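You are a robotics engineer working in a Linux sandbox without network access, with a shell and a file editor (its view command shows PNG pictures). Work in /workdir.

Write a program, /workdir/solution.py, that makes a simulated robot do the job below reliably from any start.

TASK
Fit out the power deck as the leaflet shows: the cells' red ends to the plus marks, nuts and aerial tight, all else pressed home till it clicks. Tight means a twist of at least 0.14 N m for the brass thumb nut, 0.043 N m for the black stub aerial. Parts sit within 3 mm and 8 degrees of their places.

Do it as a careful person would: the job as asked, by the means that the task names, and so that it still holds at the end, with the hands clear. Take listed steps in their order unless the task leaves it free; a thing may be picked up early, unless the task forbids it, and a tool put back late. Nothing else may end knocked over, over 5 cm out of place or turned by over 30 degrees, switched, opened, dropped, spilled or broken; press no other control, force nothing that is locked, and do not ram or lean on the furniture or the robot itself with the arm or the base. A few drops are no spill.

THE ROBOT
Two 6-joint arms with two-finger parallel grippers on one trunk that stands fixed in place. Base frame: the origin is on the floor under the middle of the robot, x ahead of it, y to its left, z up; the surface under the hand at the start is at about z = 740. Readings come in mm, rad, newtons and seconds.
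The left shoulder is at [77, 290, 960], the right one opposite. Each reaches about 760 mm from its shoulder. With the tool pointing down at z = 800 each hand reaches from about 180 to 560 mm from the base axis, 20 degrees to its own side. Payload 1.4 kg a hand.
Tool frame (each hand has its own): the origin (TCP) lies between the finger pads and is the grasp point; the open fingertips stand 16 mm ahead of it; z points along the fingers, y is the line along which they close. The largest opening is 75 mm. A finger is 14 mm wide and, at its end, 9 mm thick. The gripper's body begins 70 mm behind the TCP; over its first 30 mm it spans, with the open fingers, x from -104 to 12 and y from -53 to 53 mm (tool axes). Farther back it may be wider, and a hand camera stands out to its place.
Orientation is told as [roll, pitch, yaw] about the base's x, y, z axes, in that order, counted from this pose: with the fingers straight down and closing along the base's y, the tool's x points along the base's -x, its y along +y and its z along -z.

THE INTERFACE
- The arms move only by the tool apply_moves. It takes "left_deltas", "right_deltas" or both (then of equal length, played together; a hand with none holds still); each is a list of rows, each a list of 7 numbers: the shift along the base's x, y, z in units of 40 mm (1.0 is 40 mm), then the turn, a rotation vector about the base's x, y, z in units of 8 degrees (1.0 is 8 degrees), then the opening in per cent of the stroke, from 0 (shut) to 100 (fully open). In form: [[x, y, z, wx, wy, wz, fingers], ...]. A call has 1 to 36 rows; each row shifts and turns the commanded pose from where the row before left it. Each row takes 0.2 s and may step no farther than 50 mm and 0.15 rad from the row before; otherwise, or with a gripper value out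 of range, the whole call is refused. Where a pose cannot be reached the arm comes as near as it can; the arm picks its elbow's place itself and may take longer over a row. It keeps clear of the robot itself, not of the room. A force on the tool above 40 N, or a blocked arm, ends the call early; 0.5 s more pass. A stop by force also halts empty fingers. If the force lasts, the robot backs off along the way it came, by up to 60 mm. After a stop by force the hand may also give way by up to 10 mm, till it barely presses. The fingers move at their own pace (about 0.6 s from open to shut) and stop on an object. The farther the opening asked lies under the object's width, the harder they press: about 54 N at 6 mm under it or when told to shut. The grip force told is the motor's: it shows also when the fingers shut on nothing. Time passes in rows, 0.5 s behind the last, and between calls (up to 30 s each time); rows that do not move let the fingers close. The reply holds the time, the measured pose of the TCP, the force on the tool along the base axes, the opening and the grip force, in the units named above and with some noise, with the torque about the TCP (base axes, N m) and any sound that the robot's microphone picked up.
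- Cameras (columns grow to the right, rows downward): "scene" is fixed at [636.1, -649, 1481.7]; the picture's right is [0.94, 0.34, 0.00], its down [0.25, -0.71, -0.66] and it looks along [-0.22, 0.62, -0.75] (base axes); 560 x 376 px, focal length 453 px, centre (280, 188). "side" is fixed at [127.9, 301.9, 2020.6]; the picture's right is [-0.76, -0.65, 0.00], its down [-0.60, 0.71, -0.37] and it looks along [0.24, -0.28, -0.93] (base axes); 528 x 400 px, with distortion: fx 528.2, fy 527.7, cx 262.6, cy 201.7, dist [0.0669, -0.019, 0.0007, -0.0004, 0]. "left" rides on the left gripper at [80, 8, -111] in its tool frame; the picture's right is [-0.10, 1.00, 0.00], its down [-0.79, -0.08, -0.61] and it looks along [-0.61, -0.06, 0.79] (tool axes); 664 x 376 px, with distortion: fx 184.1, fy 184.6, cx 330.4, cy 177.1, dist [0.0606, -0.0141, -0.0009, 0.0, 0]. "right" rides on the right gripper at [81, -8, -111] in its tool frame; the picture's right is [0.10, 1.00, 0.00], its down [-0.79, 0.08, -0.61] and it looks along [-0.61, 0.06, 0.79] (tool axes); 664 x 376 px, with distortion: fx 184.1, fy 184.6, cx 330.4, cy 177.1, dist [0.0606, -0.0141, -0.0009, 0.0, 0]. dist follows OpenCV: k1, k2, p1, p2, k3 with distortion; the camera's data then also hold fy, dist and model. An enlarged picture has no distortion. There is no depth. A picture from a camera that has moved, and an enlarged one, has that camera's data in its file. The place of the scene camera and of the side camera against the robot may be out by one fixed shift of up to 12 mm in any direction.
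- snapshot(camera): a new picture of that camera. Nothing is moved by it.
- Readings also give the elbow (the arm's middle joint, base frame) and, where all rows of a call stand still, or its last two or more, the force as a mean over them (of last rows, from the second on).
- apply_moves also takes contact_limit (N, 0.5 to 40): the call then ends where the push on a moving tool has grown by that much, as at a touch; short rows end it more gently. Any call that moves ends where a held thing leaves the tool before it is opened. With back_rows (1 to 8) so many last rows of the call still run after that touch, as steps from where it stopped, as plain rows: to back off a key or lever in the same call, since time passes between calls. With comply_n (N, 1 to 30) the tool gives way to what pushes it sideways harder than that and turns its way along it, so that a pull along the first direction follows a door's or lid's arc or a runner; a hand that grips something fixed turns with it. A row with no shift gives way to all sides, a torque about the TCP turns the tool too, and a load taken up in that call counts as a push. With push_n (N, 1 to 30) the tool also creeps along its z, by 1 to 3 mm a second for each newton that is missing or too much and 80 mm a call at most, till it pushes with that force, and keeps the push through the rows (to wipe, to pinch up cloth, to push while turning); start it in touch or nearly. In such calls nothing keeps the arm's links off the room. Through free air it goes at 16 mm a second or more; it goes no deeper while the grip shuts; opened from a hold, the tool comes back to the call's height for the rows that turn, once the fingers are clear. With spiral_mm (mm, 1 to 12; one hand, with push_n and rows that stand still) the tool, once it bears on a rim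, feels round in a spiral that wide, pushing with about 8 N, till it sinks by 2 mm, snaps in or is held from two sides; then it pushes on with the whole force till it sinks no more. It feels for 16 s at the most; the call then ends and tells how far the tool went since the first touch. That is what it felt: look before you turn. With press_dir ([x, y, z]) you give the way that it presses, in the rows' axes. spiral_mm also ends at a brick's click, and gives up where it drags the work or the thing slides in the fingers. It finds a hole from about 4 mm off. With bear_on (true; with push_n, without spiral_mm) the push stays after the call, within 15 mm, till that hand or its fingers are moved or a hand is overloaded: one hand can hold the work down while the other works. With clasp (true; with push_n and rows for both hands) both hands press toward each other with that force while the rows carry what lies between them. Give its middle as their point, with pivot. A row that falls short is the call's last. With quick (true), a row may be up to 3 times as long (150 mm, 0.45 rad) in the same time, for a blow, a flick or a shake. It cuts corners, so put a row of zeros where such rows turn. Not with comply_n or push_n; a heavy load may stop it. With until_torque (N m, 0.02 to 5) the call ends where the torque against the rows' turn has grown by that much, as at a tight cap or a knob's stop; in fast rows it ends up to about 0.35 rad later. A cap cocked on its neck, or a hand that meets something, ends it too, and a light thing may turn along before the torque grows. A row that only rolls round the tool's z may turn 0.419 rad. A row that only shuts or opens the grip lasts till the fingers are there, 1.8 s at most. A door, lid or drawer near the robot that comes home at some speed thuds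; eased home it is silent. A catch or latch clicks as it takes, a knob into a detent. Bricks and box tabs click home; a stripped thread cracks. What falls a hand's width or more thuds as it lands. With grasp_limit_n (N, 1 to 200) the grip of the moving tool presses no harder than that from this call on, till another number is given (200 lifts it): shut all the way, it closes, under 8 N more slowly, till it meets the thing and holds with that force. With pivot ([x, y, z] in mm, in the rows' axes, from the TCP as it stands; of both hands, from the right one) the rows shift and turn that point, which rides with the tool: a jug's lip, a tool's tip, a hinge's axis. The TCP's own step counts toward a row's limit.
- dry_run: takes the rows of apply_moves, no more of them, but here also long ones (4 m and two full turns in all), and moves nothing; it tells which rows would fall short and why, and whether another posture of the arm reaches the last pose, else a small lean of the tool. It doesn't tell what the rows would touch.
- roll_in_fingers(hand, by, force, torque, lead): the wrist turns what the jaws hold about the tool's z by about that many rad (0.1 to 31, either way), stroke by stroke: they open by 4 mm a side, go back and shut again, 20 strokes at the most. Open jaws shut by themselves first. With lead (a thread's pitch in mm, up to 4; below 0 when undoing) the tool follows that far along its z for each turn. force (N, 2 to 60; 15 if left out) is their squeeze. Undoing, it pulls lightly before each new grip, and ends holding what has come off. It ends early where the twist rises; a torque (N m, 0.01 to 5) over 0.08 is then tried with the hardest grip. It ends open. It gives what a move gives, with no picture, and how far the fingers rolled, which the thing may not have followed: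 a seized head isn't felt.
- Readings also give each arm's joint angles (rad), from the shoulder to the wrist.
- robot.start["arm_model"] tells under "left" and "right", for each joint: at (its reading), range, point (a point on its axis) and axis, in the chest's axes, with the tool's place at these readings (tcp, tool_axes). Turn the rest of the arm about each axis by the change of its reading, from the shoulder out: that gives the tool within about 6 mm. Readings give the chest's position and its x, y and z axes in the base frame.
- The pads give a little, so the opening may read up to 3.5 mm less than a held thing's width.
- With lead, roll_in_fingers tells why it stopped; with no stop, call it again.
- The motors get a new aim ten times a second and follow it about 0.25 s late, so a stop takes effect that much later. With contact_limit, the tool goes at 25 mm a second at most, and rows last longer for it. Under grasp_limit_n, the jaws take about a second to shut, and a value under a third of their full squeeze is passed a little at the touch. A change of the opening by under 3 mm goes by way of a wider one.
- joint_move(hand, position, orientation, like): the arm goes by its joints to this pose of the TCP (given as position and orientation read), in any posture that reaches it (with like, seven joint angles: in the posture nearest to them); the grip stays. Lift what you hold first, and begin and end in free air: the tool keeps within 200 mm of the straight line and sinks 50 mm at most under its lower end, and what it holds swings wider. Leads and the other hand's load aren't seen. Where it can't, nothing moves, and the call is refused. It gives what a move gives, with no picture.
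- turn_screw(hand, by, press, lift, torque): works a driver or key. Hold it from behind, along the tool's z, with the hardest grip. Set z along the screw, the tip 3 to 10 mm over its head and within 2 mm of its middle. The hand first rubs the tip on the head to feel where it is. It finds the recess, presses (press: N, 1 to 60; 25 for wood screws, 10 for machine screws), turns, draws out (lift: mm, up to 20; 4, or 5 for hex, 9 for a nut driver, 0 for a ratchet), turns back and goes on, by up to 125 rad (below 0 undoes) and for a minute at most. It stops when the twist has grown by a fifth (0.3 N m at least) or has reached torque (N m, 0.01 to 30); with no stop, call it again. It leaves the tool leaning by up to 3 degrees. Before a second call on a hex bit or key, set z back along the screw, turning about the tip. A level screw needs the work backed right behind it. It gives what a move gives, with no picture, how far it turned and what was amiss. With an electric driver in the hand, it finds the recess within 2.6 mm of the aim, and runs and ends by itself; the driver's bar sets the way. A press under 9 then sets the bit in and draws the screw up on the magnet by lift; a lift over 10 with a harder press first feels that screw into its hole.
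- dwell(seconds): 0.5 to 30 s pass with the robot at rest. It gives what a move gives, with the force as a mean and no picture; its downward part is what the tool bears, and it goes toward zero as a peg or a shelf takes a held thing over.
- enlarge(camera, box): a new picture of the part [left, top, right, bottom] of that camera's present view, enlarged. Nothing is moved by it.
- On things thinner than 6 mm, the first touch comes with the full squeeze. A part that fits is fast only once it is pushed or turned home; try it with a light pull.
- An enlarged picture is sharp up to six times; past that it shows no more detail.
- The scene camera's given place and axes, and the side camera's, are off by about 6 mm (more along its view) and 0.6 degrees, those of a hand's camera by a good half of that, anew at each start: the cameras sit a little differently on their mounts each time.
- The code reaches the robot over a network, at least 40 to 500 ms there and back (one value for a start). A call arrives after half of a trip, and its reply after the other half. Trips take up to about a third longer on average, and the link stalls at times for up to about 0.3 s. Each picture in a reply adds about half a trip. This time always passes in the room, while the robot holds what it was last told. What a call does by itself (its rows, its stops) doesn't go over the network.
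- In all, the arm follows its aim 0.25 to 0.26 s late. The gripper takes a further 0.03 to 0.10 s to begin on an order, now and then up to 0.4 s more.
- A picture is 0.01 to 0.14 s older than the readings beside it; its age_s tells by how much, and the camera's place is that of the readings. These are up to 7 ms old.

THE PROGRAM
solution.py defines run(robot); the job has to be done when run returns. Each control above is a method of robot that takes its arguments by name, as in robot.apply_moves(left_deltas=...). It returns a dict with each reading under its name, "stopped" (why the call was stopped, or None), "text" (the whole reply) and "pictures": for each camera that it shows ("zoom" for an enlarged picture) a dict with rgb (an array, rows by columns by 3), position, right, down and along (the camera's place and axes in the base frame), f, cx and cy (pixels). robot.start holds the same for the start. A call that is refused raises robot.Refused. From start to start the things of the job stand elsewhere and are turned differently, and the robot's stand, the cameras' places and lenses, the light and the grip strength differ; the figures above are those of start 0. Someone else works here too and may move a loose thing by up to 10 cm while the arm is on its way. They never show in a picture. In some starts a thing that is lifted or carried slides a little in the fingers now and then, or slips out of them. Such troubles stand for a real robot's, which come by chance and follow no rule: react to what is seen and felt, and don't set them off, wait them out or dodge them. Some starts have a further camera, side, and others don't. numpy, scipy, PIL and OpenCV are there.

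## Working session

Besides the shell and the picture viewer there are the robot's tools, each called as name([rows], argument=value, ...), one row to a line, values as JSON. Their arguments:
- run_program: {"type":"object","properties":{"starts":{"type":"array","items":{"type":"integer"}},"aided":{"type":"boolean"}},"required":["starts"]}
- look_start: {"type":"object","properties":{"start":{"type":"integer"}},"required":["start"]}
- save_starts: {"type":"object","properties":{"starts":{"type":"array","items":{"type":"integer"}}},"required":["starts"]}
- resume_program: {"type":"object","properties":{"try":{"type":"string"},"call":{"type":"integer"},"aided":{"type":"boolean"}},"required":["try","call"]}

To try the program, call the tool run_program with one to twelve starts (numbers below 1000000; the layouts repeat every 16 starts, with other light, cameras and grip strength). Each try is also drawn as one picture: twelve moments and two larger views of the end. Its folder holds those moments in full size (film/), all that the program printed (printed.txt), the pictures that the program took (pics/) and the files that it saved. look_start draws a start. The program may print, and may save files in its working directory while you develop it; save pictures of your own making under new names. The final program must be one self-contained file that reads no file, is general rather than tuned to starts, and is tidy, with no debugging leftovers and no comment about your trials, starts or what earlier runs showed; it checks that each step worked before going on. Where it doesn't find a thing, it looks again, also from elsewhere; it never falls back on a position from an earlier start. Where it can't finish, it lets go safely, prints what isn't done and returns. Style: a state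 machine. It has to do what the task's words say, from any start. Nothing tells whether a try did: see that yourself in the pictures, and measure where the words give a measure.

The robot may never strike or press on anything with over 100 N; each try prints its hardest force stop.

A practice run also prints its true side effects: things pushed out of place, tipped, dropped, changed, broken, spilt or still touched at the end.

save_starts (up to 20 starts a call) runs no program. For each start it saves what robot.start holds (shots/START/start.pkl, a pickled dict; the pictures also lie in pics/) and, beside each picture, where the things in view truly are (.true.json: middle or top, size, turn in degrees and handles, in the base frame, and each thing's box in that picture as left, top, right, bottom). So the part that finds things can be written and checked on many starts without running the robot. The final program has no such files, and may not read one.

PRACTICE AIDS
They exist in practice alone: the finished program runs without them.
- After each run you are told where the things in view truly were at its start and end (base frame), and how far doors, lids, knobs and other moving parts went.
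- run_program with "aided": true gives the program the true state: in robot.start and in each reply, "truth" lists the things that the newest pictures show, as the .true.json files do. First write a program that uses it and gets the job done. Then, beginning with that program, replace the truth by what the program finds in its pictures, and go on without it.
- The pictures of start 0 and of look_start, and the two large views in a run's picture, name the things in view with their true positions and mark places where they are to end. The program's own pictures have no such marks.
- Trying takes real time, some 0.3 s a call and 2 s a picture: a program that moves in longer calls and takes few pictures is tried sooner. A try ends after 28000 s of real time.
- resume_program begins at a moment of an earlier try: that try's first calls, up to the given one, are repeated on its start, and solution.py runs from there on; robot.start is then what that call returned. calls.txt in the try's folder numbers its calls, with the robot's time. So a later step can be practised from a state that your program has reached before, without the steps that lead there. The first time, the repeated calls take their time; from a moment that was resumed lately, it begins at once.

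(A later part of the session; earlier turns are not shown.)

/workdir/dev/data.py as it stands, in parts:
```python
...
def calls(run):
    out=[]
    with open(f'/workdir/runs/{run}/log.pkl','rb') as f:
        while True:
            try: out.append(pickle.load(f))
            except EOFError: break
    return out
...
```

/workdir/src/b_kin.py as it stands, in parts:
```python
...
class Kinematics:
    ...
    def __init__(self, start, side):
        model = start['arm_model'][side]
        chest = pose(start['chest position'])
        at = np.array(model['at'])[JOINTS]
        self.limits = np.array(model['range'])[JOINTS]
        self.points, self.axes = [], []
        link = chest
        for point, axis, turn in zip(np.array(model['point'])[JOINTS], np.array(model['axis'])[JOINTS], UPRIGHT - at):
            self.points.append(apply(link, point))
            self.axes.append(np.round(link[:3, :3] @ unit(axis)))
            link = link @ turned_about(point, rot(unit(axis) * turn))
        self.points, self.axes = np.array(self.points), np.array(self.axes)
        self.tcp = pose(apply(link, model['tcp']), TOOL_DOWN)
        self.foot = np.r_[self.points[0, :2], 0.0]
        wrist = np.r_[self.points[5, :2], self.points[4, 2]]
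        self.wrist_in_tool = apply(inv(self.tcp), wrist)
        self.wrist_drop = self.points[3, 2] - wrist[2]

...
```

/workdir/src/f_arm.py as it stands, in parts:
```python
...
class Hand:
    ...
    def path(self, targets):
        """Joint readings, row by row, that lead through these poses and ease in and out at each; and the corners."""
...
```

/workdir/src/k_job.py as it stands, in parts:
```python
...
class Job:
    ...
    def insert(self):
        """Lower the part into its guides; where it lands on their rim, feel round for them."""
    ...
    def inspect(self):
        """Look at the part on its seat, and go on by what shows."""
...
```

```bash
cd /workdir; tail -c +29001 src/k_job.py; cat dev/x_run.py dev/t3.py dev/lay.py dev/wrap.py dev/log.py dev/mk.sh
```

```text
# dev driver: logs states, keeps a pickled job for resume_program
import io as _io, os as _os, zlib as _zlib, base64 as _b64
class _P(_pickle.Pickler):
    def persistent_id(s, o):
        if isinstance(o, Logged): return ('robot',)
        if isinstance(o, Kind): return ('kind', o.name)
        if isinstance(o, Shape): return ('shape',)
        if isinstance(o, Posture): return ('none',)
        if isinstance(o, type) and o.__module__ == __name__: return ('class', o.__name__)
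        if isinstance(o, np.ndarray) and o.dtype == np.uint8 and o.ndim == 3: return ('zeros', o.shape)
    def reducer_override(s, o):
        return NotImplemented
def _dump(job, state):
    b = _io.BytesIO(); places = job.bench.places; job.bench.places = None
    _P(b).dump((job, state.__name__)); job.bench.places = places
    with open('states.pkl', 'ab') as f: _pickle.dump((_R[0].n - 1, state.__name__, job.part and job.part.kind.name, _zlib.compress(b.getvalue())), f)
def _load(robot, blob):
    kinds = {k.name: k for k in globals().values() if isinstance(k, Kind)}
    class U(_pickle.Unpickler):
        def persistent_load(s, p):
            return robot if p[0] == 'robot' else kinds[p[1]] if p[0] == 'kind' else globals()[p[1]] if p[0] == 'class' else np.zeros(p[1], np.uint8) if p[0] == 'zeros' else None
    job, name = U(_io.BytesIO(_zlib.decompress(blob))).load()
    job.bench.places = Bench(job.bench.deck).places; job.bench.set_fitted(job.bench.fitted)
    fresh = Job.__new__(Job); fresh.__dict__.update(_fresh(robot, job)); fresh.__dict__.update({k: v for k, v in job.__dict__.items() if k != 'postures'})
    return fresh, name
def _fresh(robot, job):
    global Hand
    H = Hand; Hand = lambda r, s: None
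    try: return Job(robot).__dict__
    finally: Hand = H
RESUME = None
def _begin(robot):
    if RESUME is None:
        job = Job(robot); return job, job.find_deck
    job, name = _load(robot, _b64.b64decode(RESUME)); return job, getattr(job, name)
def BIAS(grasp): return 0.0
def run(robot):
    job, state = _begin(robot)
    if hasattr(job, 'setup'): job.setup(robot)
    while state:
        name = getattr(state, '__name__', 'recover')
        if job.bench and name not in ('survey', 'recover'): _dump(job, state)
        if name == 'choose': log('== choose  t', max(h.reply['t'] for h in job.hands), 'cpu', round(_time.process_time()))
        try: state = state()
        except (Blocked, Dropped, robot.Refused) as trouble: state = functools.partial(job.recover, trouble)
        except Exception as e:
            import traceback; log(traceback.format_exc()); print('CRASH', repr(e)[:80]); state = job.give_up('crash')
# experiment: variants by start, skip a part on failure, over-tighten
import re as _re
def setup(self, robot):
    global VAR, PIVOT_GRIP, BIAS
    VAR=layout_of(robot)
    PIVOT_GRIP=(8,5,12)[VAR%3]; want=(50,62,75,56)[VAR//2%4]
    global ONLY, T0
    T0=_time.time()
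    ONLY=(BOARD,NUT,RECEIVER,LINK,AERIAL) if VAR in (0,2,5,6,12) else (BOARD,CLAMP,CHARGER,DRIVER,BLUE_FUSE,RED_FUSE,RELAY) if VAR!=13 else (BOARD,CELL,CLAMP,BLUE_FUSE,RED_FUSE,RECEIVER,LINK)
    BIAS=lambda g: ((g.tilt/DEG-want)/8)**2 if g.tilt>40*DEG and g.spare else 0
    log('variant',VAR,_os.getcwd(),PIVOT_GRIP,want)
Job.setup=setup
def give_up(self,why):
    log('GIVE UP',why); print('skip:',why); self.skips=getattr(self,'skips',0)+1
    if self.part is None or self.skips>5: return None
    for h in self.hands:
        if h.held: h.held=None; h.grip(h.gap+8); h.shift([0,0,30])
    K=self.part.kind
    for step in LEAFLET:
        for i,(k,s) in enumerate(step):
            if k is K and any(s is t for t in self.part.seats): del step[i]; break
    self.part=None; self.troubles=0
    return self.choose
Job.give_up=give_up
_tighten=Job.tighten
def tighten(self,tools,idle):
    ok=_tighten(self,tools,idle); hand=self.move.hand; K=self.part.kind
    if ok and VAR%2==0 and (K is AERIAL or len(self.part.seats)==1):
        for again in range(2):
            hand.grip(self.move.grasp.width+7); hand.follow([hand.joints(t) for t in tools[1:]]); hand.grip(0)
            for tool in tools[-2::-2]:
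                hand.follow([hand.joints(tool)]); log('  over','lag %.4f'%hand.wrist_lag,'T',hand.torque,'F',hand.force,hand.reply.get('heard',''))
                if 'heard' in hand.reply: return ok
    return ok
Job.tighten=tighten
_plan=Job.plan
def plan(self):
    if self.part.tries>6 or _time.time()-T0>3100: return self.give_up('many tries')
    return _plan(self)
Job.plan=plan
_replan=Job.replan
def replan(self):
    if self.part.tries>7 or _time.time()-T0>3100: return self.give_up('many tries')
    return _replan(self)
Job.replan=replan
_search=Job.search
def search_(self):
    if self.part.searches>1: return self.give_up('not found')
    return _search(self)
search_.__name__='search'; Job.search=search_

_missing=Job.missing
def missing(self):
    if _time.time()-T0>2900: log('TIME'); return []
    steps=[[(k,s) for k,s in step if k in ONLY] for step in _missing(self)]
    return [s for s in steps if s]
Job.missing=missing
_LAY={0: [['green main board', 574.0, 109.0], ['orange cell clamp', 425.0, -345.0], ['green charger module', 400.0, -246.0], ['black relay', 551.0, -357.0], ['grey radio receiver', 454.0, 120.0], ['black stub aerial', 625.0, -290.0], ['yellow arming link', 283.0, -142.0]], 1: [['green main board', 544.0, 176.0], ['orange cell clamp', 467.0, -219.0], ['green charger module', 519.0, -278.0], ['black relay', 286.0, 23.0], ['grey radio receiver', 284.0, 132.0], ['black stub aerial', 596.0, -137.0], ['yellow arming link', 586.0, -91.0]], 2: [['green main board', 553.0, 234.0], ['orange cell clamp', 697.0, -243.0], ['green charger module', 282.0, -96.0], ['black relay', 283.0, 34.0], ['grey radio receiver', 396.0, 274.0], ['black stub aerial', 591.0, -83.0], ['yellow arming link', 389.0, -209.0]], 3: [['green main board', 505.0, 181.0], ['orange cell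 clamp', 568.0, -310.0], ['green charger module', 343.0, -208.0], ['black relay', 428.0, 84.0], ['grey radio receiver', 408.0, 177.0], ['black stub aerial', 595.0, -117.0], ['yellow arming link', 423.0, -10.0]], 4: [['green main board', 484.0, 146.0], ['orange cell clamp', 430.0, -310.0], ['green charger module', 388.0, -194.0], ['black relay', 245.0, -204.0], ['grey radio receiver', 420.0, 94.0], ['black stub aerial', 589.0, -186.0], ['yellow arming link', 430.0, -107.0]], 5: [['green main board', 591.0, 189.0], ['orange cell clamp', 404.0, -213.0], ['green charger module', 316.0, -124.0], ['black relay', 289.0, 123.0], ['grey radio receiver', 346.0, 273.0], ['black stub aerial', 561.0, -152.0], ['yellow arming link', 652.0, -56.0]], 6: [['green main board', 494.0, 68.0], ['orange cell clamp', 520.0, -382.0], ['green charger module', 496.0, -271.0], ['black relay', 224.0, -228.0], ['grey radio receiver', 371.0, 88.0], ['black stub aerial', 505.0, -323.0], ['yellow arming link', 431.0, -239.0]], 7: [['green main board', 529.0, 237.0], ['orange cell clamp', 466.0, -152.0], ['green charger module', 610.0, 110.0], ['black relay', 599.0, -55.0], ['grey radio receiver', 364.0, 225.0], ['black stub aerial', 551.0, -116.0], ['yellow arming link', 262.0, 78.0]], 8: [['green main board', 486.0, 244.0], ['orange cell clamp', 529.0, -261.0], ['green charger module', 490.0, 142.0], ['black relay', 382.0, -212.0], ['grey radio receiver', 626.0, 75.0], ['black stub aerial', 448.0, -215.0], ['yellow arming link', 461.0, -122.0]], 9: [['green main board', 597.0, 48.0], ['orange cell clamp', 618.0, -379.0], ['green charger module', 635.0, -169.0], ['black relay', 468.0, -191.0], ['grey radio receiver', 457.0, 124.0], ['black stub aerial', 531.0, -318.0], ['yellow arming link', 275.0, -293.0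]], 10: [['green main board', 576.0, 51.0], ['orange cell clamp', 576.0, -78.0], ['green charger module', 249.0, -277.0], ['black relay', 428.0, -333.0], ['grey radio receiver', 246.0, 129.0], ['black stub aerial', 531.0, -104.0], ['yellow arming link', 610.0, -315.0]], 11: [['green main board', 448.0, 207.0], ['orange cell clamp', 588.0, -295.0], ['green charger module', 280.0, -219.0], ['black relay', 558.0, -50.0], ['grey radio receiver', 522.0, 187.0], ['black stub aerial', 395.0, -222.0], ['yellow arming link', 561.0, -90.0]], 12: [['green main board', 346.0, 536.0], ['orange cell clamp', 521.0, 243.0], ['green charger module', 397.0, 65.0], ['black relay', 658.0, 301.0], ['grey radio receiver', 234.0, 227.0], ['black stub aerial', 577.0, 378.0], ['yellow arming link', 609.0, 126.0]], 13: [['green main board', 556.0, 197.0], ['orange cell clamp', 527.0, -217.0], ['green charger module', 369.0, -139.0], ['black relay', 399.0, -204.0], ['grey radio receiver', 450.0, 196.0], ['black stub aerial', 521.0, -70.0], ['yellow arming link', 280.0, -45.0]], 14: [['green main board', 527.0, 151.0], ['orange cell clamp', 583.0, 19.0], ['green charger module', 294.0, -82.0], ['black relay', 557.0, -110.0], ['grey radio receiver', 302.0, 188.0], ['black stub aerial', 441.0, -256.0], ['yellow arming link', 289.0, -231.0]], 15: [['green main board', 402.0, 209.0], ['orange cell clamp', 363.0, -296.0], ['green charger module', 386.0, -205.0], ['black relay', 336.0, -206.0], ['grey radio receiver', 490.0, 241.0], ['black stub aerial', 571.0, -214.0], ['yellow arming link', 464.0, -132.0]]}
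def layout_of(robot):
    try:
        tr=robot.start['truth']; tr=tr['things'] if isinstance(tr,dict) else tr
        return min(_LAY,key=lambda n:np.median([math.hypot(t['centre'][0]-x,t['centre'][1]-y) for t in tr for name,x,y in _LAY[n] if name==t['name']]))
    except Exception as e:
        log('no layout',repr(e),str(robot.start.get('truth'))[:300]); return int(robot.start['left_position'][0]*10)%16
_run = run
def run(robot):
    import traceback
    try: _run(robot if isinstance(robot, Logged) else Logged(robot))
    except Exception as e: log(traceback.format_exc()); print('CRASH', repr(e)[:100])
    log('cpu', _time.process_time())


# ---- development only ----
import pickle as _pickle, time as _time
np.set_printoptions(precision=2, suppress=True, linewidth=200)
_LOG = None; _R = [None]
def log(*a):
    global _LOG
    if _LOG is None: _LOG = open('dbg.txt', 'w', buffering=1)
    if a and isinstance(a[0], str) and a[0] == 'sight':
        _, h, fit, guess = a; d = difference(guess, fit.pose)
        if fit.count: d = motion_at(fit.pose[:3, :3] @ fit.outline.points.mean(0)) @ d
        a = ('sight', h.side, 'score %.2f' % fit.score, fit.count, d[:3], d[3:] / DEG)
    print(_R[0].n - 1 if _R[0] else '', *[round(x, 2) if isinstance(x, float) else x for x in a], file=_LOG)
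def keep(tag, **things):
    with open('keep.pkl', 'ab') as f: _pickle.dump((_R[0].n - 1, tag, things), f)
class Logged:
    def __init__(self, robot):
        self._r = robot; self.Refused = robot.Refused; self.start = robot.start; self.log = []; self.n = 0
        self.f = open('log.pkl', 'wb'); _R[0] = self
        self._put('start', {}, robot.start, 0)
    def _put(self, name, kw, r, dt):
        r2 = dict(r); r2['pictures'] = {c: {k: v for k, v in p.items() if k != 'rgb'} for c, p in r.get('pictures', {}).items()}
        _pickle.dump((self.n, name, kw, r2, dt), self.f); self.f.flush(); self.n += 1
    def __getattr__(self, name):
        def call(**kw):
            t = _time.time()
            r = getattr(self._r, name)(**kw)
            self._put(name, kw, r, _time.time() - t)
            return r
        return call
#!/bin/bash
# mk.sh [dev files...] : build solution.py from src (+ dev wrappers)
cd /workdir; cat src/[a-z]_*.py > solution.py; if [ $# -gt 0 ]; then cat dev/log.py "$@" >> solution.py; fi; python3 -m py_compile solution.py && wc -l solution.py
```

```bash
cd /workdir; ls; ls runs 2>/dev/null | tail -3; cat dev/sum.py dev/tr.py dev/fake.py dev/plan.py
```

```text
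__pycache__
dev
mont.py
pics
runs
shots
solution.py
src
start0
t1.py
018_start76
018_start77
018_start78
import sys,re
for run in sys.argv[1:]:
    out=[];last=None
    for l in open(f'/workdir/runs/{run}/dbg.txt'):
        m=re.match(r'(\d+) +(.*)',l)
        if not m:
            if 'Error' in l: out.append(l.strip()[:80])
            continue
        n,t=m[1],re.sub(' +',' ',m[2]); s=None
        if k:=re.match(r'plan (?:\w+ )?(\w{4})\w* ([lr])\w+ tilt ([\d.]+) cost ([\d.]+) seat (None)?',t): s='\n %s %s %s%.0f(%.1f)%s'%(n,k[1],k[2].upper(),float(k[3]),float(k[4]),'>' if k[5] else '')
        elif k:=re.match(r'replan tilt ([\d.]+) cost ([\d.]+) (None)?',t): s='%s:r%.0f%s'%(n,float(k[1]),'>' if k[3] else '')
        elif k:=re.match(r'result [a-z ]+([\d.]+) \[ ?(\S+) (\S+) (\S+) ?\] .* (\w+)$',t): s='%s:=%s/%.1f/%s'%(n,k[1],float(k[4]),k[5][0])
        elif t.startswith('said'): s='%s:%s'%(n,'LEFT' if 'left the tool' in t else 'STOP' if 'stopped' in t else t[5:].strip()[:12])
        elif t.startswith('TROUBLE'): s='T:'+t[17:30]
        elif t.startswith('GIVE'): s='%s:GIVEUP(%s)'%(n,t[8:28])
        elif t.startswith('pivot'): s=n+':P'
        elif t.startswith('no plan'): s=n+':noplan'
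        elif t.startswith('observe'): s='o'
        elif t.startswith('stroke ') and 'lag' in t: s='s'
        elif t.startswith('tighten'): s='t'
        elif t.startswith('over'): s='v'
        elif t.startswith('pushed'): s=n+':push'
        elif t.startswith('at '): s='@'
        elif t.startswith('TIME'): s='TIME'
        if s:
            if out and out[-1].split('*')[0]==s: out[-1]='%s*%d'%(s,int((out[-1].split('*')+[1])[1])+1)
            else: out.append(s)
    print('---',run,' '.join(out))
import sys; sys.path.insert(0,'/workdir/dev')
from data import *
cs=calls(sys.argv[1]); last={}
for n,name,kw,r,dt in cs[int(sys.argv[2]):int(sys.argv[3])+1]:
    if name!='enlarge' and n: continue
    tr=r.get('truth') or []; tr=tr['things'] if isinstance(tr,dict) else tr
    s=' ; '.join('%s %s y%.0f t%s z%s'%(t['name'].split()[-1][:5],[round(x) for x in t['centre']],t['yaw'],t.get('tilt'),[round(x) for x in t['foot_top_z']]) for t in tr if any(w in t['name'] for w in sys.argv[4:]))
    if s!=last and s: print(n,s.replace(', ',' ')); last=s
# logic test without the simulator: the world is as the program believes it
import sys,os; os.makedirs('/tmp/fake',exist_ok=True)
exec(open('/workdir/dev/st.py').read()); import json,time
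LAY={int(k):v for k,v in json.load(open('/workdir/dev/layouts.json')).items()}
DK={n:(380,40,-90) for n in range(16)}; DK.update({0:(380,-60,-90),6:(330,-110,-90),9:(380,-110,-90),12:(346,262,-45),**{k:(330,-10,-90) for k in (3,4,10,11,15)}})
NAMES={'green main board':BOARD,'brass thumb nut':NUT,'teal round cell':CELL,'orange cell clamp':CLAMP,'finned motor driver':DRIVER,'green charger module':CHARGER,'red fuse':RED_FUSE,'blue fuse':BLUE_FUSE,'black relay':RELAY,'grey radio receiver':RECEIVER,'black stub aerial':AERIAL,'yellow arming link':LINK}
OUT=[]
def log(*a):
    if a[0] in ('plan','replan','pivot','TROUBLE','no plan','  span') or os.environ.get('V'): OUT.append(' '.join(str(round(x,1)) if isinstance(x,float) else str(x) for x in a))
class Fake:
    class Refused(Exception): pass
    def __init__(s,n):
        s.start=pickle.load(open(f'/workdir/shots/{n}/start.pkl','rb')); s.r={k:v for k,v in s.start.items() if k!='pictures'}; s.calls=s.rows=0; s.turned=0
        s.aim={h:tool_pose(s.r[h+'_position'],s.r[h+'_orientation']) for h in ('left','right')}
    def apply_moves(s,grasp_limit_n=None,**kw):
        (k,rows),=kw.items(); h=k[:-7]; hand=[x for x in s.job.hands if x.side==h][0]; job=s.job; s.calls+=1; s.rows+=len(rows); before=s.aim[h]
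        for r in rows:
            assert norm(r[:3])*40<=50 and norm(r[3:6])*8*DEG<=.15,r
            s.aim[h]=moved(s.aim[h],np.r_[np.array(r[:3])*40,np.array(r[3:6])*8*DEG])
            if hand.kinematics.inverse(s.aim[h]) is None: OUT.append('UNREACHABLE ROW')
        p=s.aim[h].copy(); low=apply(p,gripper(20).corners)[:,2].min()-TABLE_Z; rep=dict(s.r,stopped=None,text=''); gap=rows[-1][6]*.75
        if hand.held:
            w=p@hand.held.pose; low=min(low,hand.held.kind.lowest(w)-TABLE_Z)
            if job.move.seat is not None and norm((w-job.move.goal)[:2,3])<4: low=min(low,(w-job.move.goal)[2,3]-4.5*bool(hand.held.kind.tight))
        if gap==0 and s.state!='push_home': gap=job.move.grasp.width-1
        push=max(0,-low); p[2,3]+=push; T=0.04
        if push>5 and hand.held and not hand.held.kind.tight: rep['heard']='snap'
        if s.state=='screw' and rows[-1][6]==0:
            s.turned-=sum(r[5] for r in rows)*8*DEG
            if s.turned>12: T=0.4 if s.turned>17 else .15; p=turned_about(p[:3,3],rot_z(T/5))@p
        elif s.state!='screw': s.turned=0
        s.r.update({h+'_position':p[:3,3].tolist(),h+'_orientation':Rotation.from_matrix(p[:3,:3]@TOOL_DOWN).as_euler('xyz').tolist(),h+'_finger_gap':gap,h+'_contact_force':[0,0,1.5*push],h+'_wrist_torque':[0,0,T]})
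        rep.update(s.r); return rep
class V: camera=np.eye(4); blockers=[]
Bench.view=lambda s,hand,*a,**k:(V,True); Bench.observe=lambda *a:None
class Match:
    def __init__(s,view,thing,*a,**k): s.thing=Thing(thing.kind,thing.pose); s.agreement=s.score=.9; s.fit=s
def world(n):
    r=Fake(n); job=r.job=Job(r); x,y,a=DK[n]; b=job.bench=Bench(pose([x,y,748],rot_z(a*DEG))); L=apply(inv(b.deck),b.places)
    for h in job.hands: h.model.sightings=[0]*(5 if n!=12 or h.side=='left' else 0)
    b.ceiling[(L[...,1]<280)&(L[...,1]>-140)&(L[...,0]>-310)&(L[...,0]<330)]=0; b.seen[:]=True
    for t in LAY[n]:
        if t['name'] in NAMES:
            K=NAMES[t['name']]; p=pose([*t['centre'][:2],TABLE_Z],rot_z(t['yaw']*DEG))@K.usual.rest
            if K is CELL: p[2,3]+=t['foot_top_z'][0]-740
            b.things.append(Thing(K,p)); b.ceiling[np.linalg.norm((b.places-t['centre'])[...,:2],axis=2)<K.radius+40]=0
    job.sought={}; return r,job
def go(r,job):
    state=job.choose
    while state:
        r.state=getattr(state,'__name__','recover')
        try: state=state()
        except (Blocked,Dropped) as e: OUT.append('in '+r.state); state=functools.partial(job.recover,e)
def brief():
    import re
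    s=' | '.join(OUT); OUT.clear()
    s=re.sub(r'plan (?:\w+ )?(\w{4})\w* ([lr])\w+ tilt ([\d.]+) cost ([\d.]+) seat (None)?[^|]*',lambda m:'%s %s%.0f(%s)%s '%(m[1],m[2].upper(),float(m[3]),m[4],'>' if m[5] else ''),s)
    s=re.sub(r'pivot wall \[ *([-\d.]+) +([-\d.]+)[^]]*\] lean ([\d.]+) slant ([-\d.]+) by ([\d.]+)[^|]*',lambda m:'P%.0f,%.0f/%.0f/%.0f '%(float(m[1]),float(m[2]),float(m[3]),float(m[5])),s)
    s=re.sub(r'replan tilt ([\d.]+) cost ([\d.]+) (None)?[^|]*',lambda m:'r%.0f(%s)%s '%(float(m[1]),m[2],'>' if m[3] else ''),s)
    return re.sub(r'  span (\d+) \d+',r's\1',s).replace('| ','')
if __name__=='__main__':
  for n in map(int,sys.argv[1:]):
    r,job=world(n); t=time.time(); go(r,job); print(n,'\n'.join(OUT) if os.environ.get('V') else brief(),'calls',r.calls,'rows',r.rows,'%.0fs'%(time.time()-t),flush=True)
exec(open('/workdir/dev/base.py').read())
def log(*a): pass
DK[11]=DK[4]=(330,-10,-90)
class R: pass
def world(n):
    r=R(); r.start=pickle.load(open(f'/workdir/shots/{n}/start.pkl','rb')); hands=[Hand(r,s) for s in('left','right')]
    x,y,a=DK[n]; b=Bench(pose([x,y,748],rot_z(a*DEG))); L=apply(inv(b.deck),b.places)
    b.ceiling[(L[...,1]<280)&(L[...,1]>-140)&(L[...,0]>-310)&(L[...,0]<330)]=0
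    for t in LAY[n]:
        if t['name'] in NAMES:
            K=NAMES[t['name']]; p=pose([*t['centre'][:2],TABLE_Z],rot_z(t['yaw']*DEG))@K.usual.rest
            if K is CELL: p[2,3]+=t['foot_top_z'][0]-740
            b.things.append(Thing(K,p)); b.ceiling[np.linalg.norm((b.places-t['centre'])[...,:2],axis=2)<K.radius+40]=0
    b.things.append(Thing(REST,shifted(b.things[0].pose,[0,0,-10])))
    return b,hands
if __name__=='__main__':
  for n in map(int,sys.argv[1:]):
    b,hands=world(n); out=[]; t0=time.time()
    for step in LEAFLET:
        todo=list(step)
        while todo:
            K=todo[0][0]; th=b.loose(K)[0]; s=K.name.split()[-1][:4]+':'
            for k in range(3):
                m=Planner(b,hands,th,[p for kk,p in todo if kk is K],[]).first_move(3*k)
                if m is None: s+='NONE'; break
                ln=math.degrees(norm(rotvec(m.grasp.tool[:3,:3].T@m.grasp.held[:3,:3])))
                s+='%s%.0f%s(%.1f)'%(m.hand.side[0].upper(),m.grasp.tilt/DEG,'/%.0f'%ln if ln>1 else '',m.cost)
                if m.seat is not None: break
                th.pose=m.goal; s+='>'
            seat=m.seat if m and m.seat is not None else todo[0][1]
            todo=[(kk,p) for kk,p in todo if p is not seat]; b.things.remove(th); b.set_fitted(b.fitted+[Thing(K,pose(seat))]); out.append(s)
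    print(n,' '.join(out),'%.0fs'%(time.time()-t0),flush=True)
```

View /workdir/pics/leaflet.png

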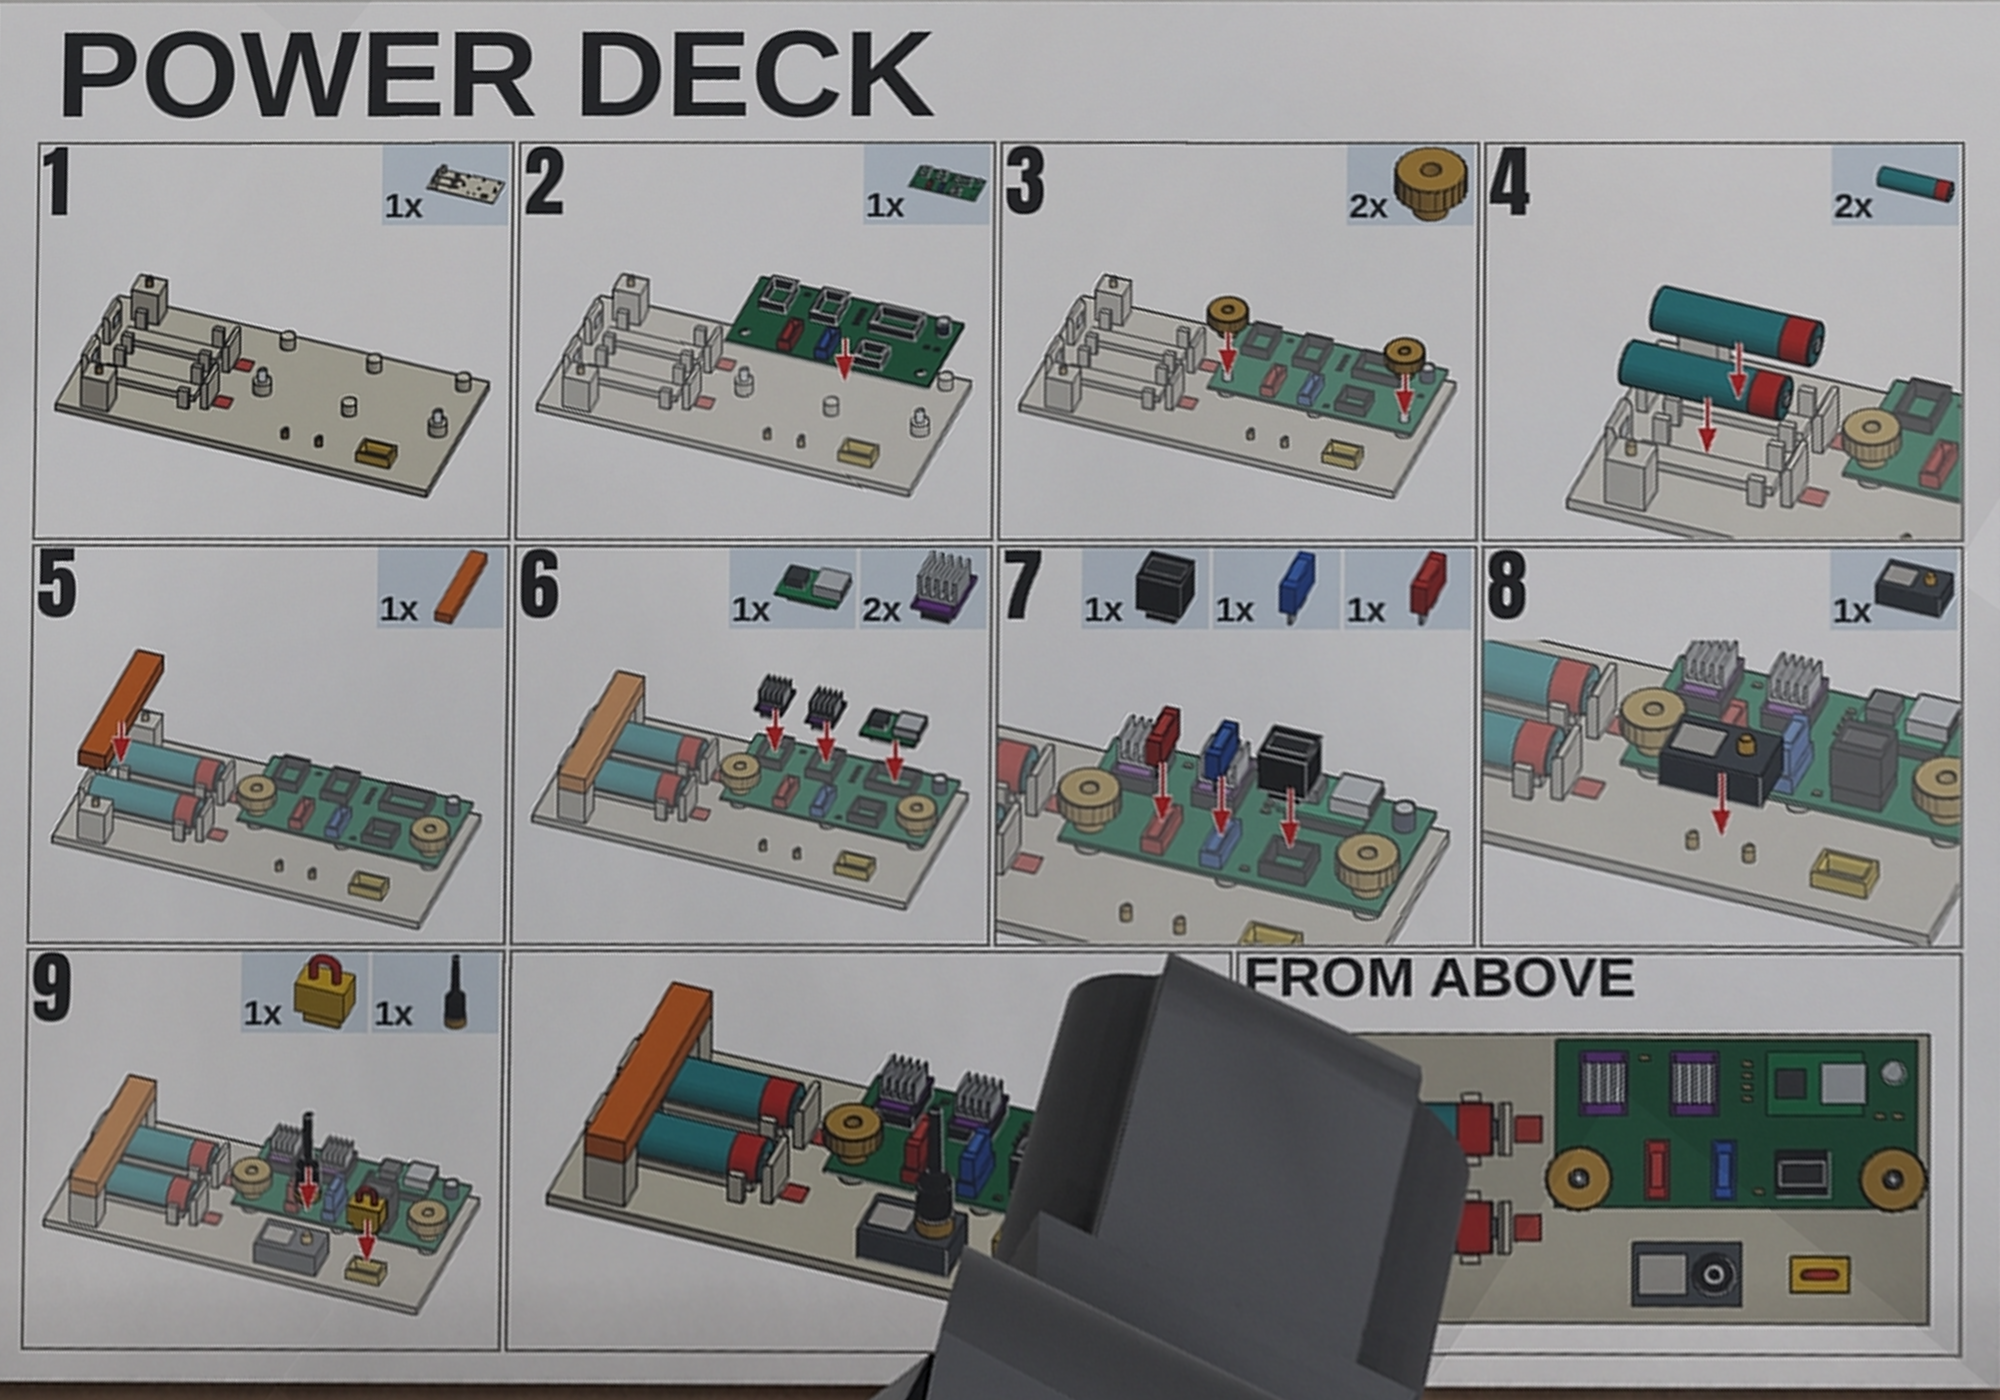

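```bash
cd /workdir; cat dev/data.py | head -40; cat > /tmp/q.py <<'E'
import sys,glob,collections; sys.path.insert(0,'/workdir/dev')
from data import *
H=collections.Counter(); K=collections.Counter(); S=collections.Counter(); sizes={}
for run in sorted(glob.glob('/workdir/runs/018_*')):
    for n,name,kw,r,dt in calls(run.split('/')[-1]):
        if 'heard' in r: H[r['heard']]+=1
        for k in r:
            if 'reach' in k or 'short' in k: K[(k,str(r[k])[:150])[0]]+=1; ex=(k,r[k])
        if r.get('stopped'): S[re.sub(r'[-\d.]+','#',r['stopped'])[:110]]+=1
        if n==0:
            tr=r['truth']; tr=tr['things'] if isinstance(tr,dict) else tr
            for t in tr: sizes[t['name']]=t.get('size')
            rng=r['arm_model']['left']['range']
print(H); print(K); print(ex); print(S); print(sizes); print(rng)
E
sed -i '1s/^/import re\n/' /tmp/q.py; python3 /tmp/q.py
```

```text
import pickle,glob,re,json,cv2,numpy as np
def calls(run):
    out=[]
    with open(f'/workdir/runs/{run}/log.pkl','rb') as f:
        while True:
            try: out.append(pickle.load(f))
            except EOFError: break
    return out
def pictures(run):
    """dict call number -> dict(file, cam, meta, state(latest readings), truth)"""
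    cs=calls(run); files=sorted((f for f in glob.glob(f'/workdir/runs/{run}/pics/*.png')),key=lambda f:(int(re.search(r'/(\d+)_[a-z]+.png',f).group(1)),f))
    start=[f for f in files if '/000_' in f]; files=[f for f in files if '/000_' not in f]
    n=sum(1 for c in cs[1:] if c[3]['pictures']); files=files[len(files)-n:] if len(files)>n else files
    out={}; state={}; i=0
    for n,name,kw,r,dt in cs:
        if 'left_position' in r: state=r
        if n>0 and r['pictures'] and i<len(files):
            (c,m),=r['pictures'].items()
            out[n]=dict(file=files[i],cam=kw.get('camera'),meta=m,state=state,truth=r.get('truth'),n=n,run=run); i+=1
    return out
def rgb(p): return cv2.imread(p['file'])[:,:,::-1].copy()
def sheet(ims,cols,out='/workdir/pics/m.png',labels=None,scale=1):
    if scale!=1: ims=[cv2.resize(i,None,fx=scale,fy=scale,interpolation=cv2.INTER_AREA if scale<1 else cv2.INTER_CUBIC) for i in ims]
    h=max(i.shape[0] for i in ims); w=max(i.shape[1] for i in ims)
    W=np.zeros((h*((len(ims)+cols-1)//cols),w*cols,3),np.uint8)
    for k,i in enumerate(ims):
        y,x=(k//cols)*h,(k%cols)*w; W[y:y+i.shape[0],x:x+i.shape[1]]=i
        if labels: cv2.putText(W,str(labels[k]),(x+2,y+12),0,0.42,(255,255,0),1,cv2.LINE_AA)
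    cv2.imwrite(out,W[:,:,::-1])
def kept(run,tag=None):
    out=[]
    with open(f'/workdir/runs/{run}/keep.pkl','rb') as f:
        while True:
            try: out.append(pickle.load(f))
            except EOFError: break
    return [(n,d) for n,t,d in out if tag in (None,t)]
Counter({'snap': 39, 'pop': 7, 'thud, thud': 2, 'thud': 1})
Counter({'right hand out of reach, approached as far as the arm can': 110, 'left hand out of reach, approached as far as the arm can': 5})
('right hand out of reach, approached as far as the arm can', "row 19 (row 19: the arm would meet the robot's body; short by 6.0 mm and 0.017 rad)")
Counter({'stopped in row # (right hand): the force on the tool passed its limit at # N (the readings are from after the ': 7, 'stopped in row # (right hand): the held thing left the tool; the commanded pose is now the measured one': 3, 'stopped in row # (left hand): the held thing left the tool; the commanded pose is now the measured one': 2, 'stopped in row # (left hand): the force on the tool passed its limit at # N (the readings are from after the s': 1})
{'green main board': [120.0, 58.0, 11.0], 'brass thumb nut': [22.0, 22.0, 18.0], 'teal round cell': [65.0, 18.0, 18.0], 'orange cell clamp': [16.0, 94.0, 11.0], 'finned motor driver': [16.0, 22.0, 20.0], 'green charger module': [33.0, 22.0, 16.0], 'red fuse': [6.0, 19.0, 20.0], 'blue fuse': [6.0, 19.0, 20.0], 'black relay': [18.0, 16.0, 25.0], 'grey radio receiver': [36.0, 22.0, 21.0], 'black stub aerial': [15.0, 15.0, 62.0], 'yellow arming link': [19.0, 12.0, 33.0], 'cream power deck': [220.0, 100.0, 34.0], 'pickup rear right wheel': None, 'black mudguard': [86.0, 22.0, 21.0]}
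[[-2.58309, 3.01942], [-1.53589, 2.05949], [0.0, 0.0], [0.03491, 3.05433], [-1.53589, 1.53589], [0.03491, 3.10669], [-2.05949, 2.05949]]
```

```bash
cd /workdir; python3 dev/sum.py 018_start64 018_start66 018_start70 018_start67 018_start77 | cut -c1-330; cat dev/st.py dev/base.py
```

```text
--- 018_start64 T:a pose is out o*22 
 97 boar L22(2.3) @ 124:=0.65/1.0/T o*2 @*2 180:=0.58/4.4/F s*16 250:=0.6/0.7/F s*2 265:LEFT T:a part slippe 268:=0.79/0.4/F o @ 306:=0.57/4.6/F s*11 356:LEFT T:a part slippe 358:=0.74/0.9/F 365:LEFT T:a part slippe 367:=0.69/0.2/F o 
 369 rece L0(3.6)> o 
 392 rece L15(0.6) @*3 429:r15 @*3 448:r15 @*3 464:r15 @*3 484:GIVEUP(many tries) o 
 489 link R0(0.1) 515:snap @ 521:=0.79/1.0/T o 
 523 aeri R30(3.4)> o 
 547 aeri R0(0.1) @ 577:=0.8/3.8/F s*9 t*2 v*28 659:=0.76/1.4/T TIME T:the arm fell *3 TIME T:the arm fell  TIME T:the arm fell  TIME T:the arm fell  TIME T:the arm fell  TIME T:the arm fell  TIME T:the arm fell  TIME T:the arm fell  TIME T:the arm fell  TIME T:the arm fell  TIME T:the arm fell  TIME T:the arm fell  TIME T:the a
--- 018_start66 T:the arm fell  o*11 
 70 boar L0(0.5) @ 102:=0.72/4.4/T 121:push 124:=0.74/4.7/F 144:push 147:=0.72/4.9/F 170:push 173:=0.72/-0.2/F o @ 204:=0.65/3.7/F s*16 274:=0.66/0.3/F s*14 t*5 346:=0.74/0.4/T o @ 382:=0.65/6.1/F T:a pose is out 384:=0.75/6.1/F T:a pose is out 386:=0.66/5.8/F T:a pose is out 388:=0.65/6.2/F T:a pose is out 390:=0.68/4.6/F 390:G
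 392 rece L0(2.2) @*3 419:r1 428:snap @ 435:=0.82/1.5/T o 
 438 link R0(0.1) @ 458:snap @*2 463:r2 @*3 484:pop 484:r1 492:snap @*3 500:r1 @*3 516:pop 516:r3> o 527:GIVEUP(many tries) o 
 529 aeri R15(3.4)> o 
 535 aeri R30(3.4)> T:a pose is out o 
 540 aeri L45(3.5)> o 
 565 aeri L0(0.1) @*3 594:r1 @*2 608:pop @ 611:r1 @ 635:=0.77/3.6/F s*16 706:=0.79/1.8/F s*16 778:=0.79/1.8/F s*16 849:=0.81/2.4/F s*16 921:=0.85/3.1/F 921:GIVEUP(the aerial would not) TIME
--- 018_start70 T:a pose is out o*9 
 63 boar L15(1.4) @ 92:=0.71/0.9/T o*3 @ 133:=0.61/3.3/F s*11 t*4 190:=0.73/1.2/T o*26 @ 311:=0.6/3.3/F s*10 t*4 v*10 375:LEFT T:a part slippe 377:=0.93/1.9/F s*15 445:=0.69/-0.9/F o 
 447 rece R15(5.0) 471:snap @ 478:=0.82/0.8/T o 
 480 link R0(0.1) 497:snap @ 504:=0.84/1.1/T o 
 506 aeri R0(0.1) @ 534:=0.19/-9.3/F o*18 TIME
--- 018_start67 o*41 
 142 boar L0(0.5) @ 168:=0.56/-0.1/T o*3 
 175 clam R8(1.6) @ 204:snap 208:=0.96/0.4/T o 
 210 char R0(0.5) 235:snap @ 242:=0.67/13.3/T 268:push 271:=0.83/0.5/F 286:push 289:=0.83/0.2/F o 
 291 driv R0(0.0) 311:r6 323:snap @ 330:=0.8/0.7/T o 
 332 driv R8(0.2) 351:snap @ 356:=0.79/0.6/T o 
 358 fuse R38(3.4) 374:P 384:r22 386:P 395:r27 397:P 403:r34 405:P 411:r34 413:P 421:r27 423:P 431:r26 433:P 442:r18 444:P 452:r23 454:P 462:r22 464:P 472:r21 474:P 482:r20 484:P 491:r18 493:P 501:r18 503:P 511:GIVEUP(many tries) o 
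 515 fuse R90(7.1)> o 
 540 fuse R60(3.5) 557:P 565:r5 567:r3 @ 579:snap 583:=0.77/0.9/T o 
 586 rela L0(0.0) @*2 614:snap 618:=0.95/0.9/T
--- 018_start77 o*18 
 86 boar L0(0.5) @ 117:=0.68/0.1/T o 
 120 cell R15(1.2) 134:r16 @ 155:snap 159:=0.66/1.3/T o 
 161 cell R49(3.3)> o 
 190 cell L0(0.0) @ 219:snap 223:=0.71/0.2/T o 
 226 clam R22(1.2) 250:snap @ 257:=0.96/0.1/T o*50 
 368 fuse L38(9.4) 383:P 392:r17 394:P 402:r27 404:P 410:r27 412:P 420:r33 422:P 430:r33 432:P 440:r33 442:P 450:r33 452:P 460:r33 462:P 470:r24 472:P 480:r22 482:P 489:r20 491:P 499:r19 501:P 510:r18 512:P 520:GIVEUP(many tries) 521:thud, thud o 
 524 fuse L98(6.3)> o 
 548 fuse L38(2.6) 562:P 573:r15 575:P 584:r7 @*3 607:snap 611:=0.8/1.3/T o 
 613 rece L0(0.2) @*3 637:r1 @*3 651:r1 665:snap @ 673:=0.74/-0.1/T TIME
import sys,glob,pickle; sys.path.insert(0,'/workdir/dev')
from data import *
for f in sorted(glob.glob('/workdir/src/[a-z]_*.py')): exec(compile(open(f).read(),f,'exec'))
exec(open('/workdir/dev/log.py').read()); exec(open('/workdir/dev/x_run.py').read())
def log(*a):
    if VERBOSE and not (isinstance(a[0],str) and a[0]=='sight'): print(*a)
VERBOSE=True
def states(run):
    out=[]
    with open(f'/workdir/runs/{run}/states.pkl','rb') as f:
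        while True:
            try: out.append(pickle.load(f))
            except EOFError: break
    return out
def job_at(run,call,name=None):
    s=[s for s in states(run) if s[0]<=call and name in (None,s[1])][-1]; print('state',s[:3])
    return _load(None,s[3])[0]
def picture_at(run,n,balance=1.0,P={}):
    if run not in P: P[run]=pictures(run)
    m=dict(P[run][n]['meta']); m['rgb']=rgb(P[run][n]); return Picture(m,balance)
def overlay(p,items,name='/workdir/pics/m.png',scale=1.5):
    im=cv2.resize(p.rgb.clip(0,255).astype(np.uint8),None,fx=scale,fy=scale,interpolation=cv2.INTER_CUBIC)
    for k,(shape,where) in enumerate(items):
        o=Outline(p,shape,where)
        if len(o):
            for x,y in (o.project(where)[1]+.5)*scale: cv2.circle(im,(int(x),int(y)),0,[(255,0,255),(0,255,0),(255,255,0)][k%3],1)
    if name: cv2.imwrite(name,im[:,:,::-1])
    return im
exec(open('/workdir/dev/v.py').read())
import json,time
LAY={int(k):v for k,v in json.load(open('/workdir/dev/layouts.json')).items()}
DK={n:(380,40,-90) for n in range(16)}; DK.update({0:(380,-60,-90),3:(330,-10,-90),6:(330,-110,-90),9:(380,-110,-90),10:(330,-10,-90),12:(346,262,-45),15:(330,-10,-90)})
NAMES={'green main board':BOARD,'brass thumb nut':NUT,'teal round cell':CELL,'orange cell clamp':CLAMP,'finned motor driver':DRIVER,'green charger module':CHARGER,'red fuse':RED_FUSE,'blue fuse':BLUE_FUSE,'black relay':RELAY,'grey radio receiver':RECEIVER,'black stub aerial':AERIAL,'yellow arming link':LINK}
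KINDS=list(NAMES.values())+[STAND]
def truth(run,D):
    n=int(run.split('start')[1])%16; x,y,a=DK[n]; M=D@inv(pose([x,y,748],rot_z(a*DEG)))
    return [(NAMES[t['name']],apply(M,t['centre'])) for t in LAY[n] if t['name'] in NAMES]

def survey_view(run,n,k,P,bal={}):
    side=P[n]['cam']
    if (run,side) not in bal:
        for n2,k2 in kept(run,'survey'):
            if P[n2]['cam']==side:
                g=white_balance(pic(P[n2]),DECK.shape,inv(k2['camera'])@k2['D'])
                if (g!=1).any(): bal[run,side]=g; print(run,side,g); break
    m=dict(P[n]['meta']); m['rgb']=rgb(P[n]); p=Picture(m,bal.get((run,side),1.0)); cam=k['camera']
    return View(p,cam,k['D'],[(Shape(gripper(12).solids[:8],50),inv(k['mount']),1.5),(DECK.shape,inv(cam)@k['D'],1.0)])
```

```bash
cd /workdir; cp -r src /tmp/src_018; mkdir -p old; cp -r src old/src_018; cp dev/x_run.py old/x_run_018.py; cat dev/ed.py; cat > /tmp/e1.py <<'E'
import sys; sys.path.insert(0,'/workdir/dev')
from ed import *
f='e_kit'
import inspect; print(inspect.getsource(sub))
E
python3 /tmp/e1.py
```

```text
def sub(f,a,b,c=1):
    f='/workdir/'+f; s=open(f).read(); assert a in s,(f,a); open(f,'w').write(s.replace(a,b,c))
def between(f,a,b,new):
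    f='/workdir/'+f; s=open(f).read(); i=s.index(a); j=s.index(b,i) if b else len(s); open(f,'w').write(s[:i]+new+s[j:])
def sub(f,a,b,c=1):
    f='/workdir/'+f; s=open(f).read(); assert a in s,(f,a); open(f,'w').write(s.replace(a,b,c))
```

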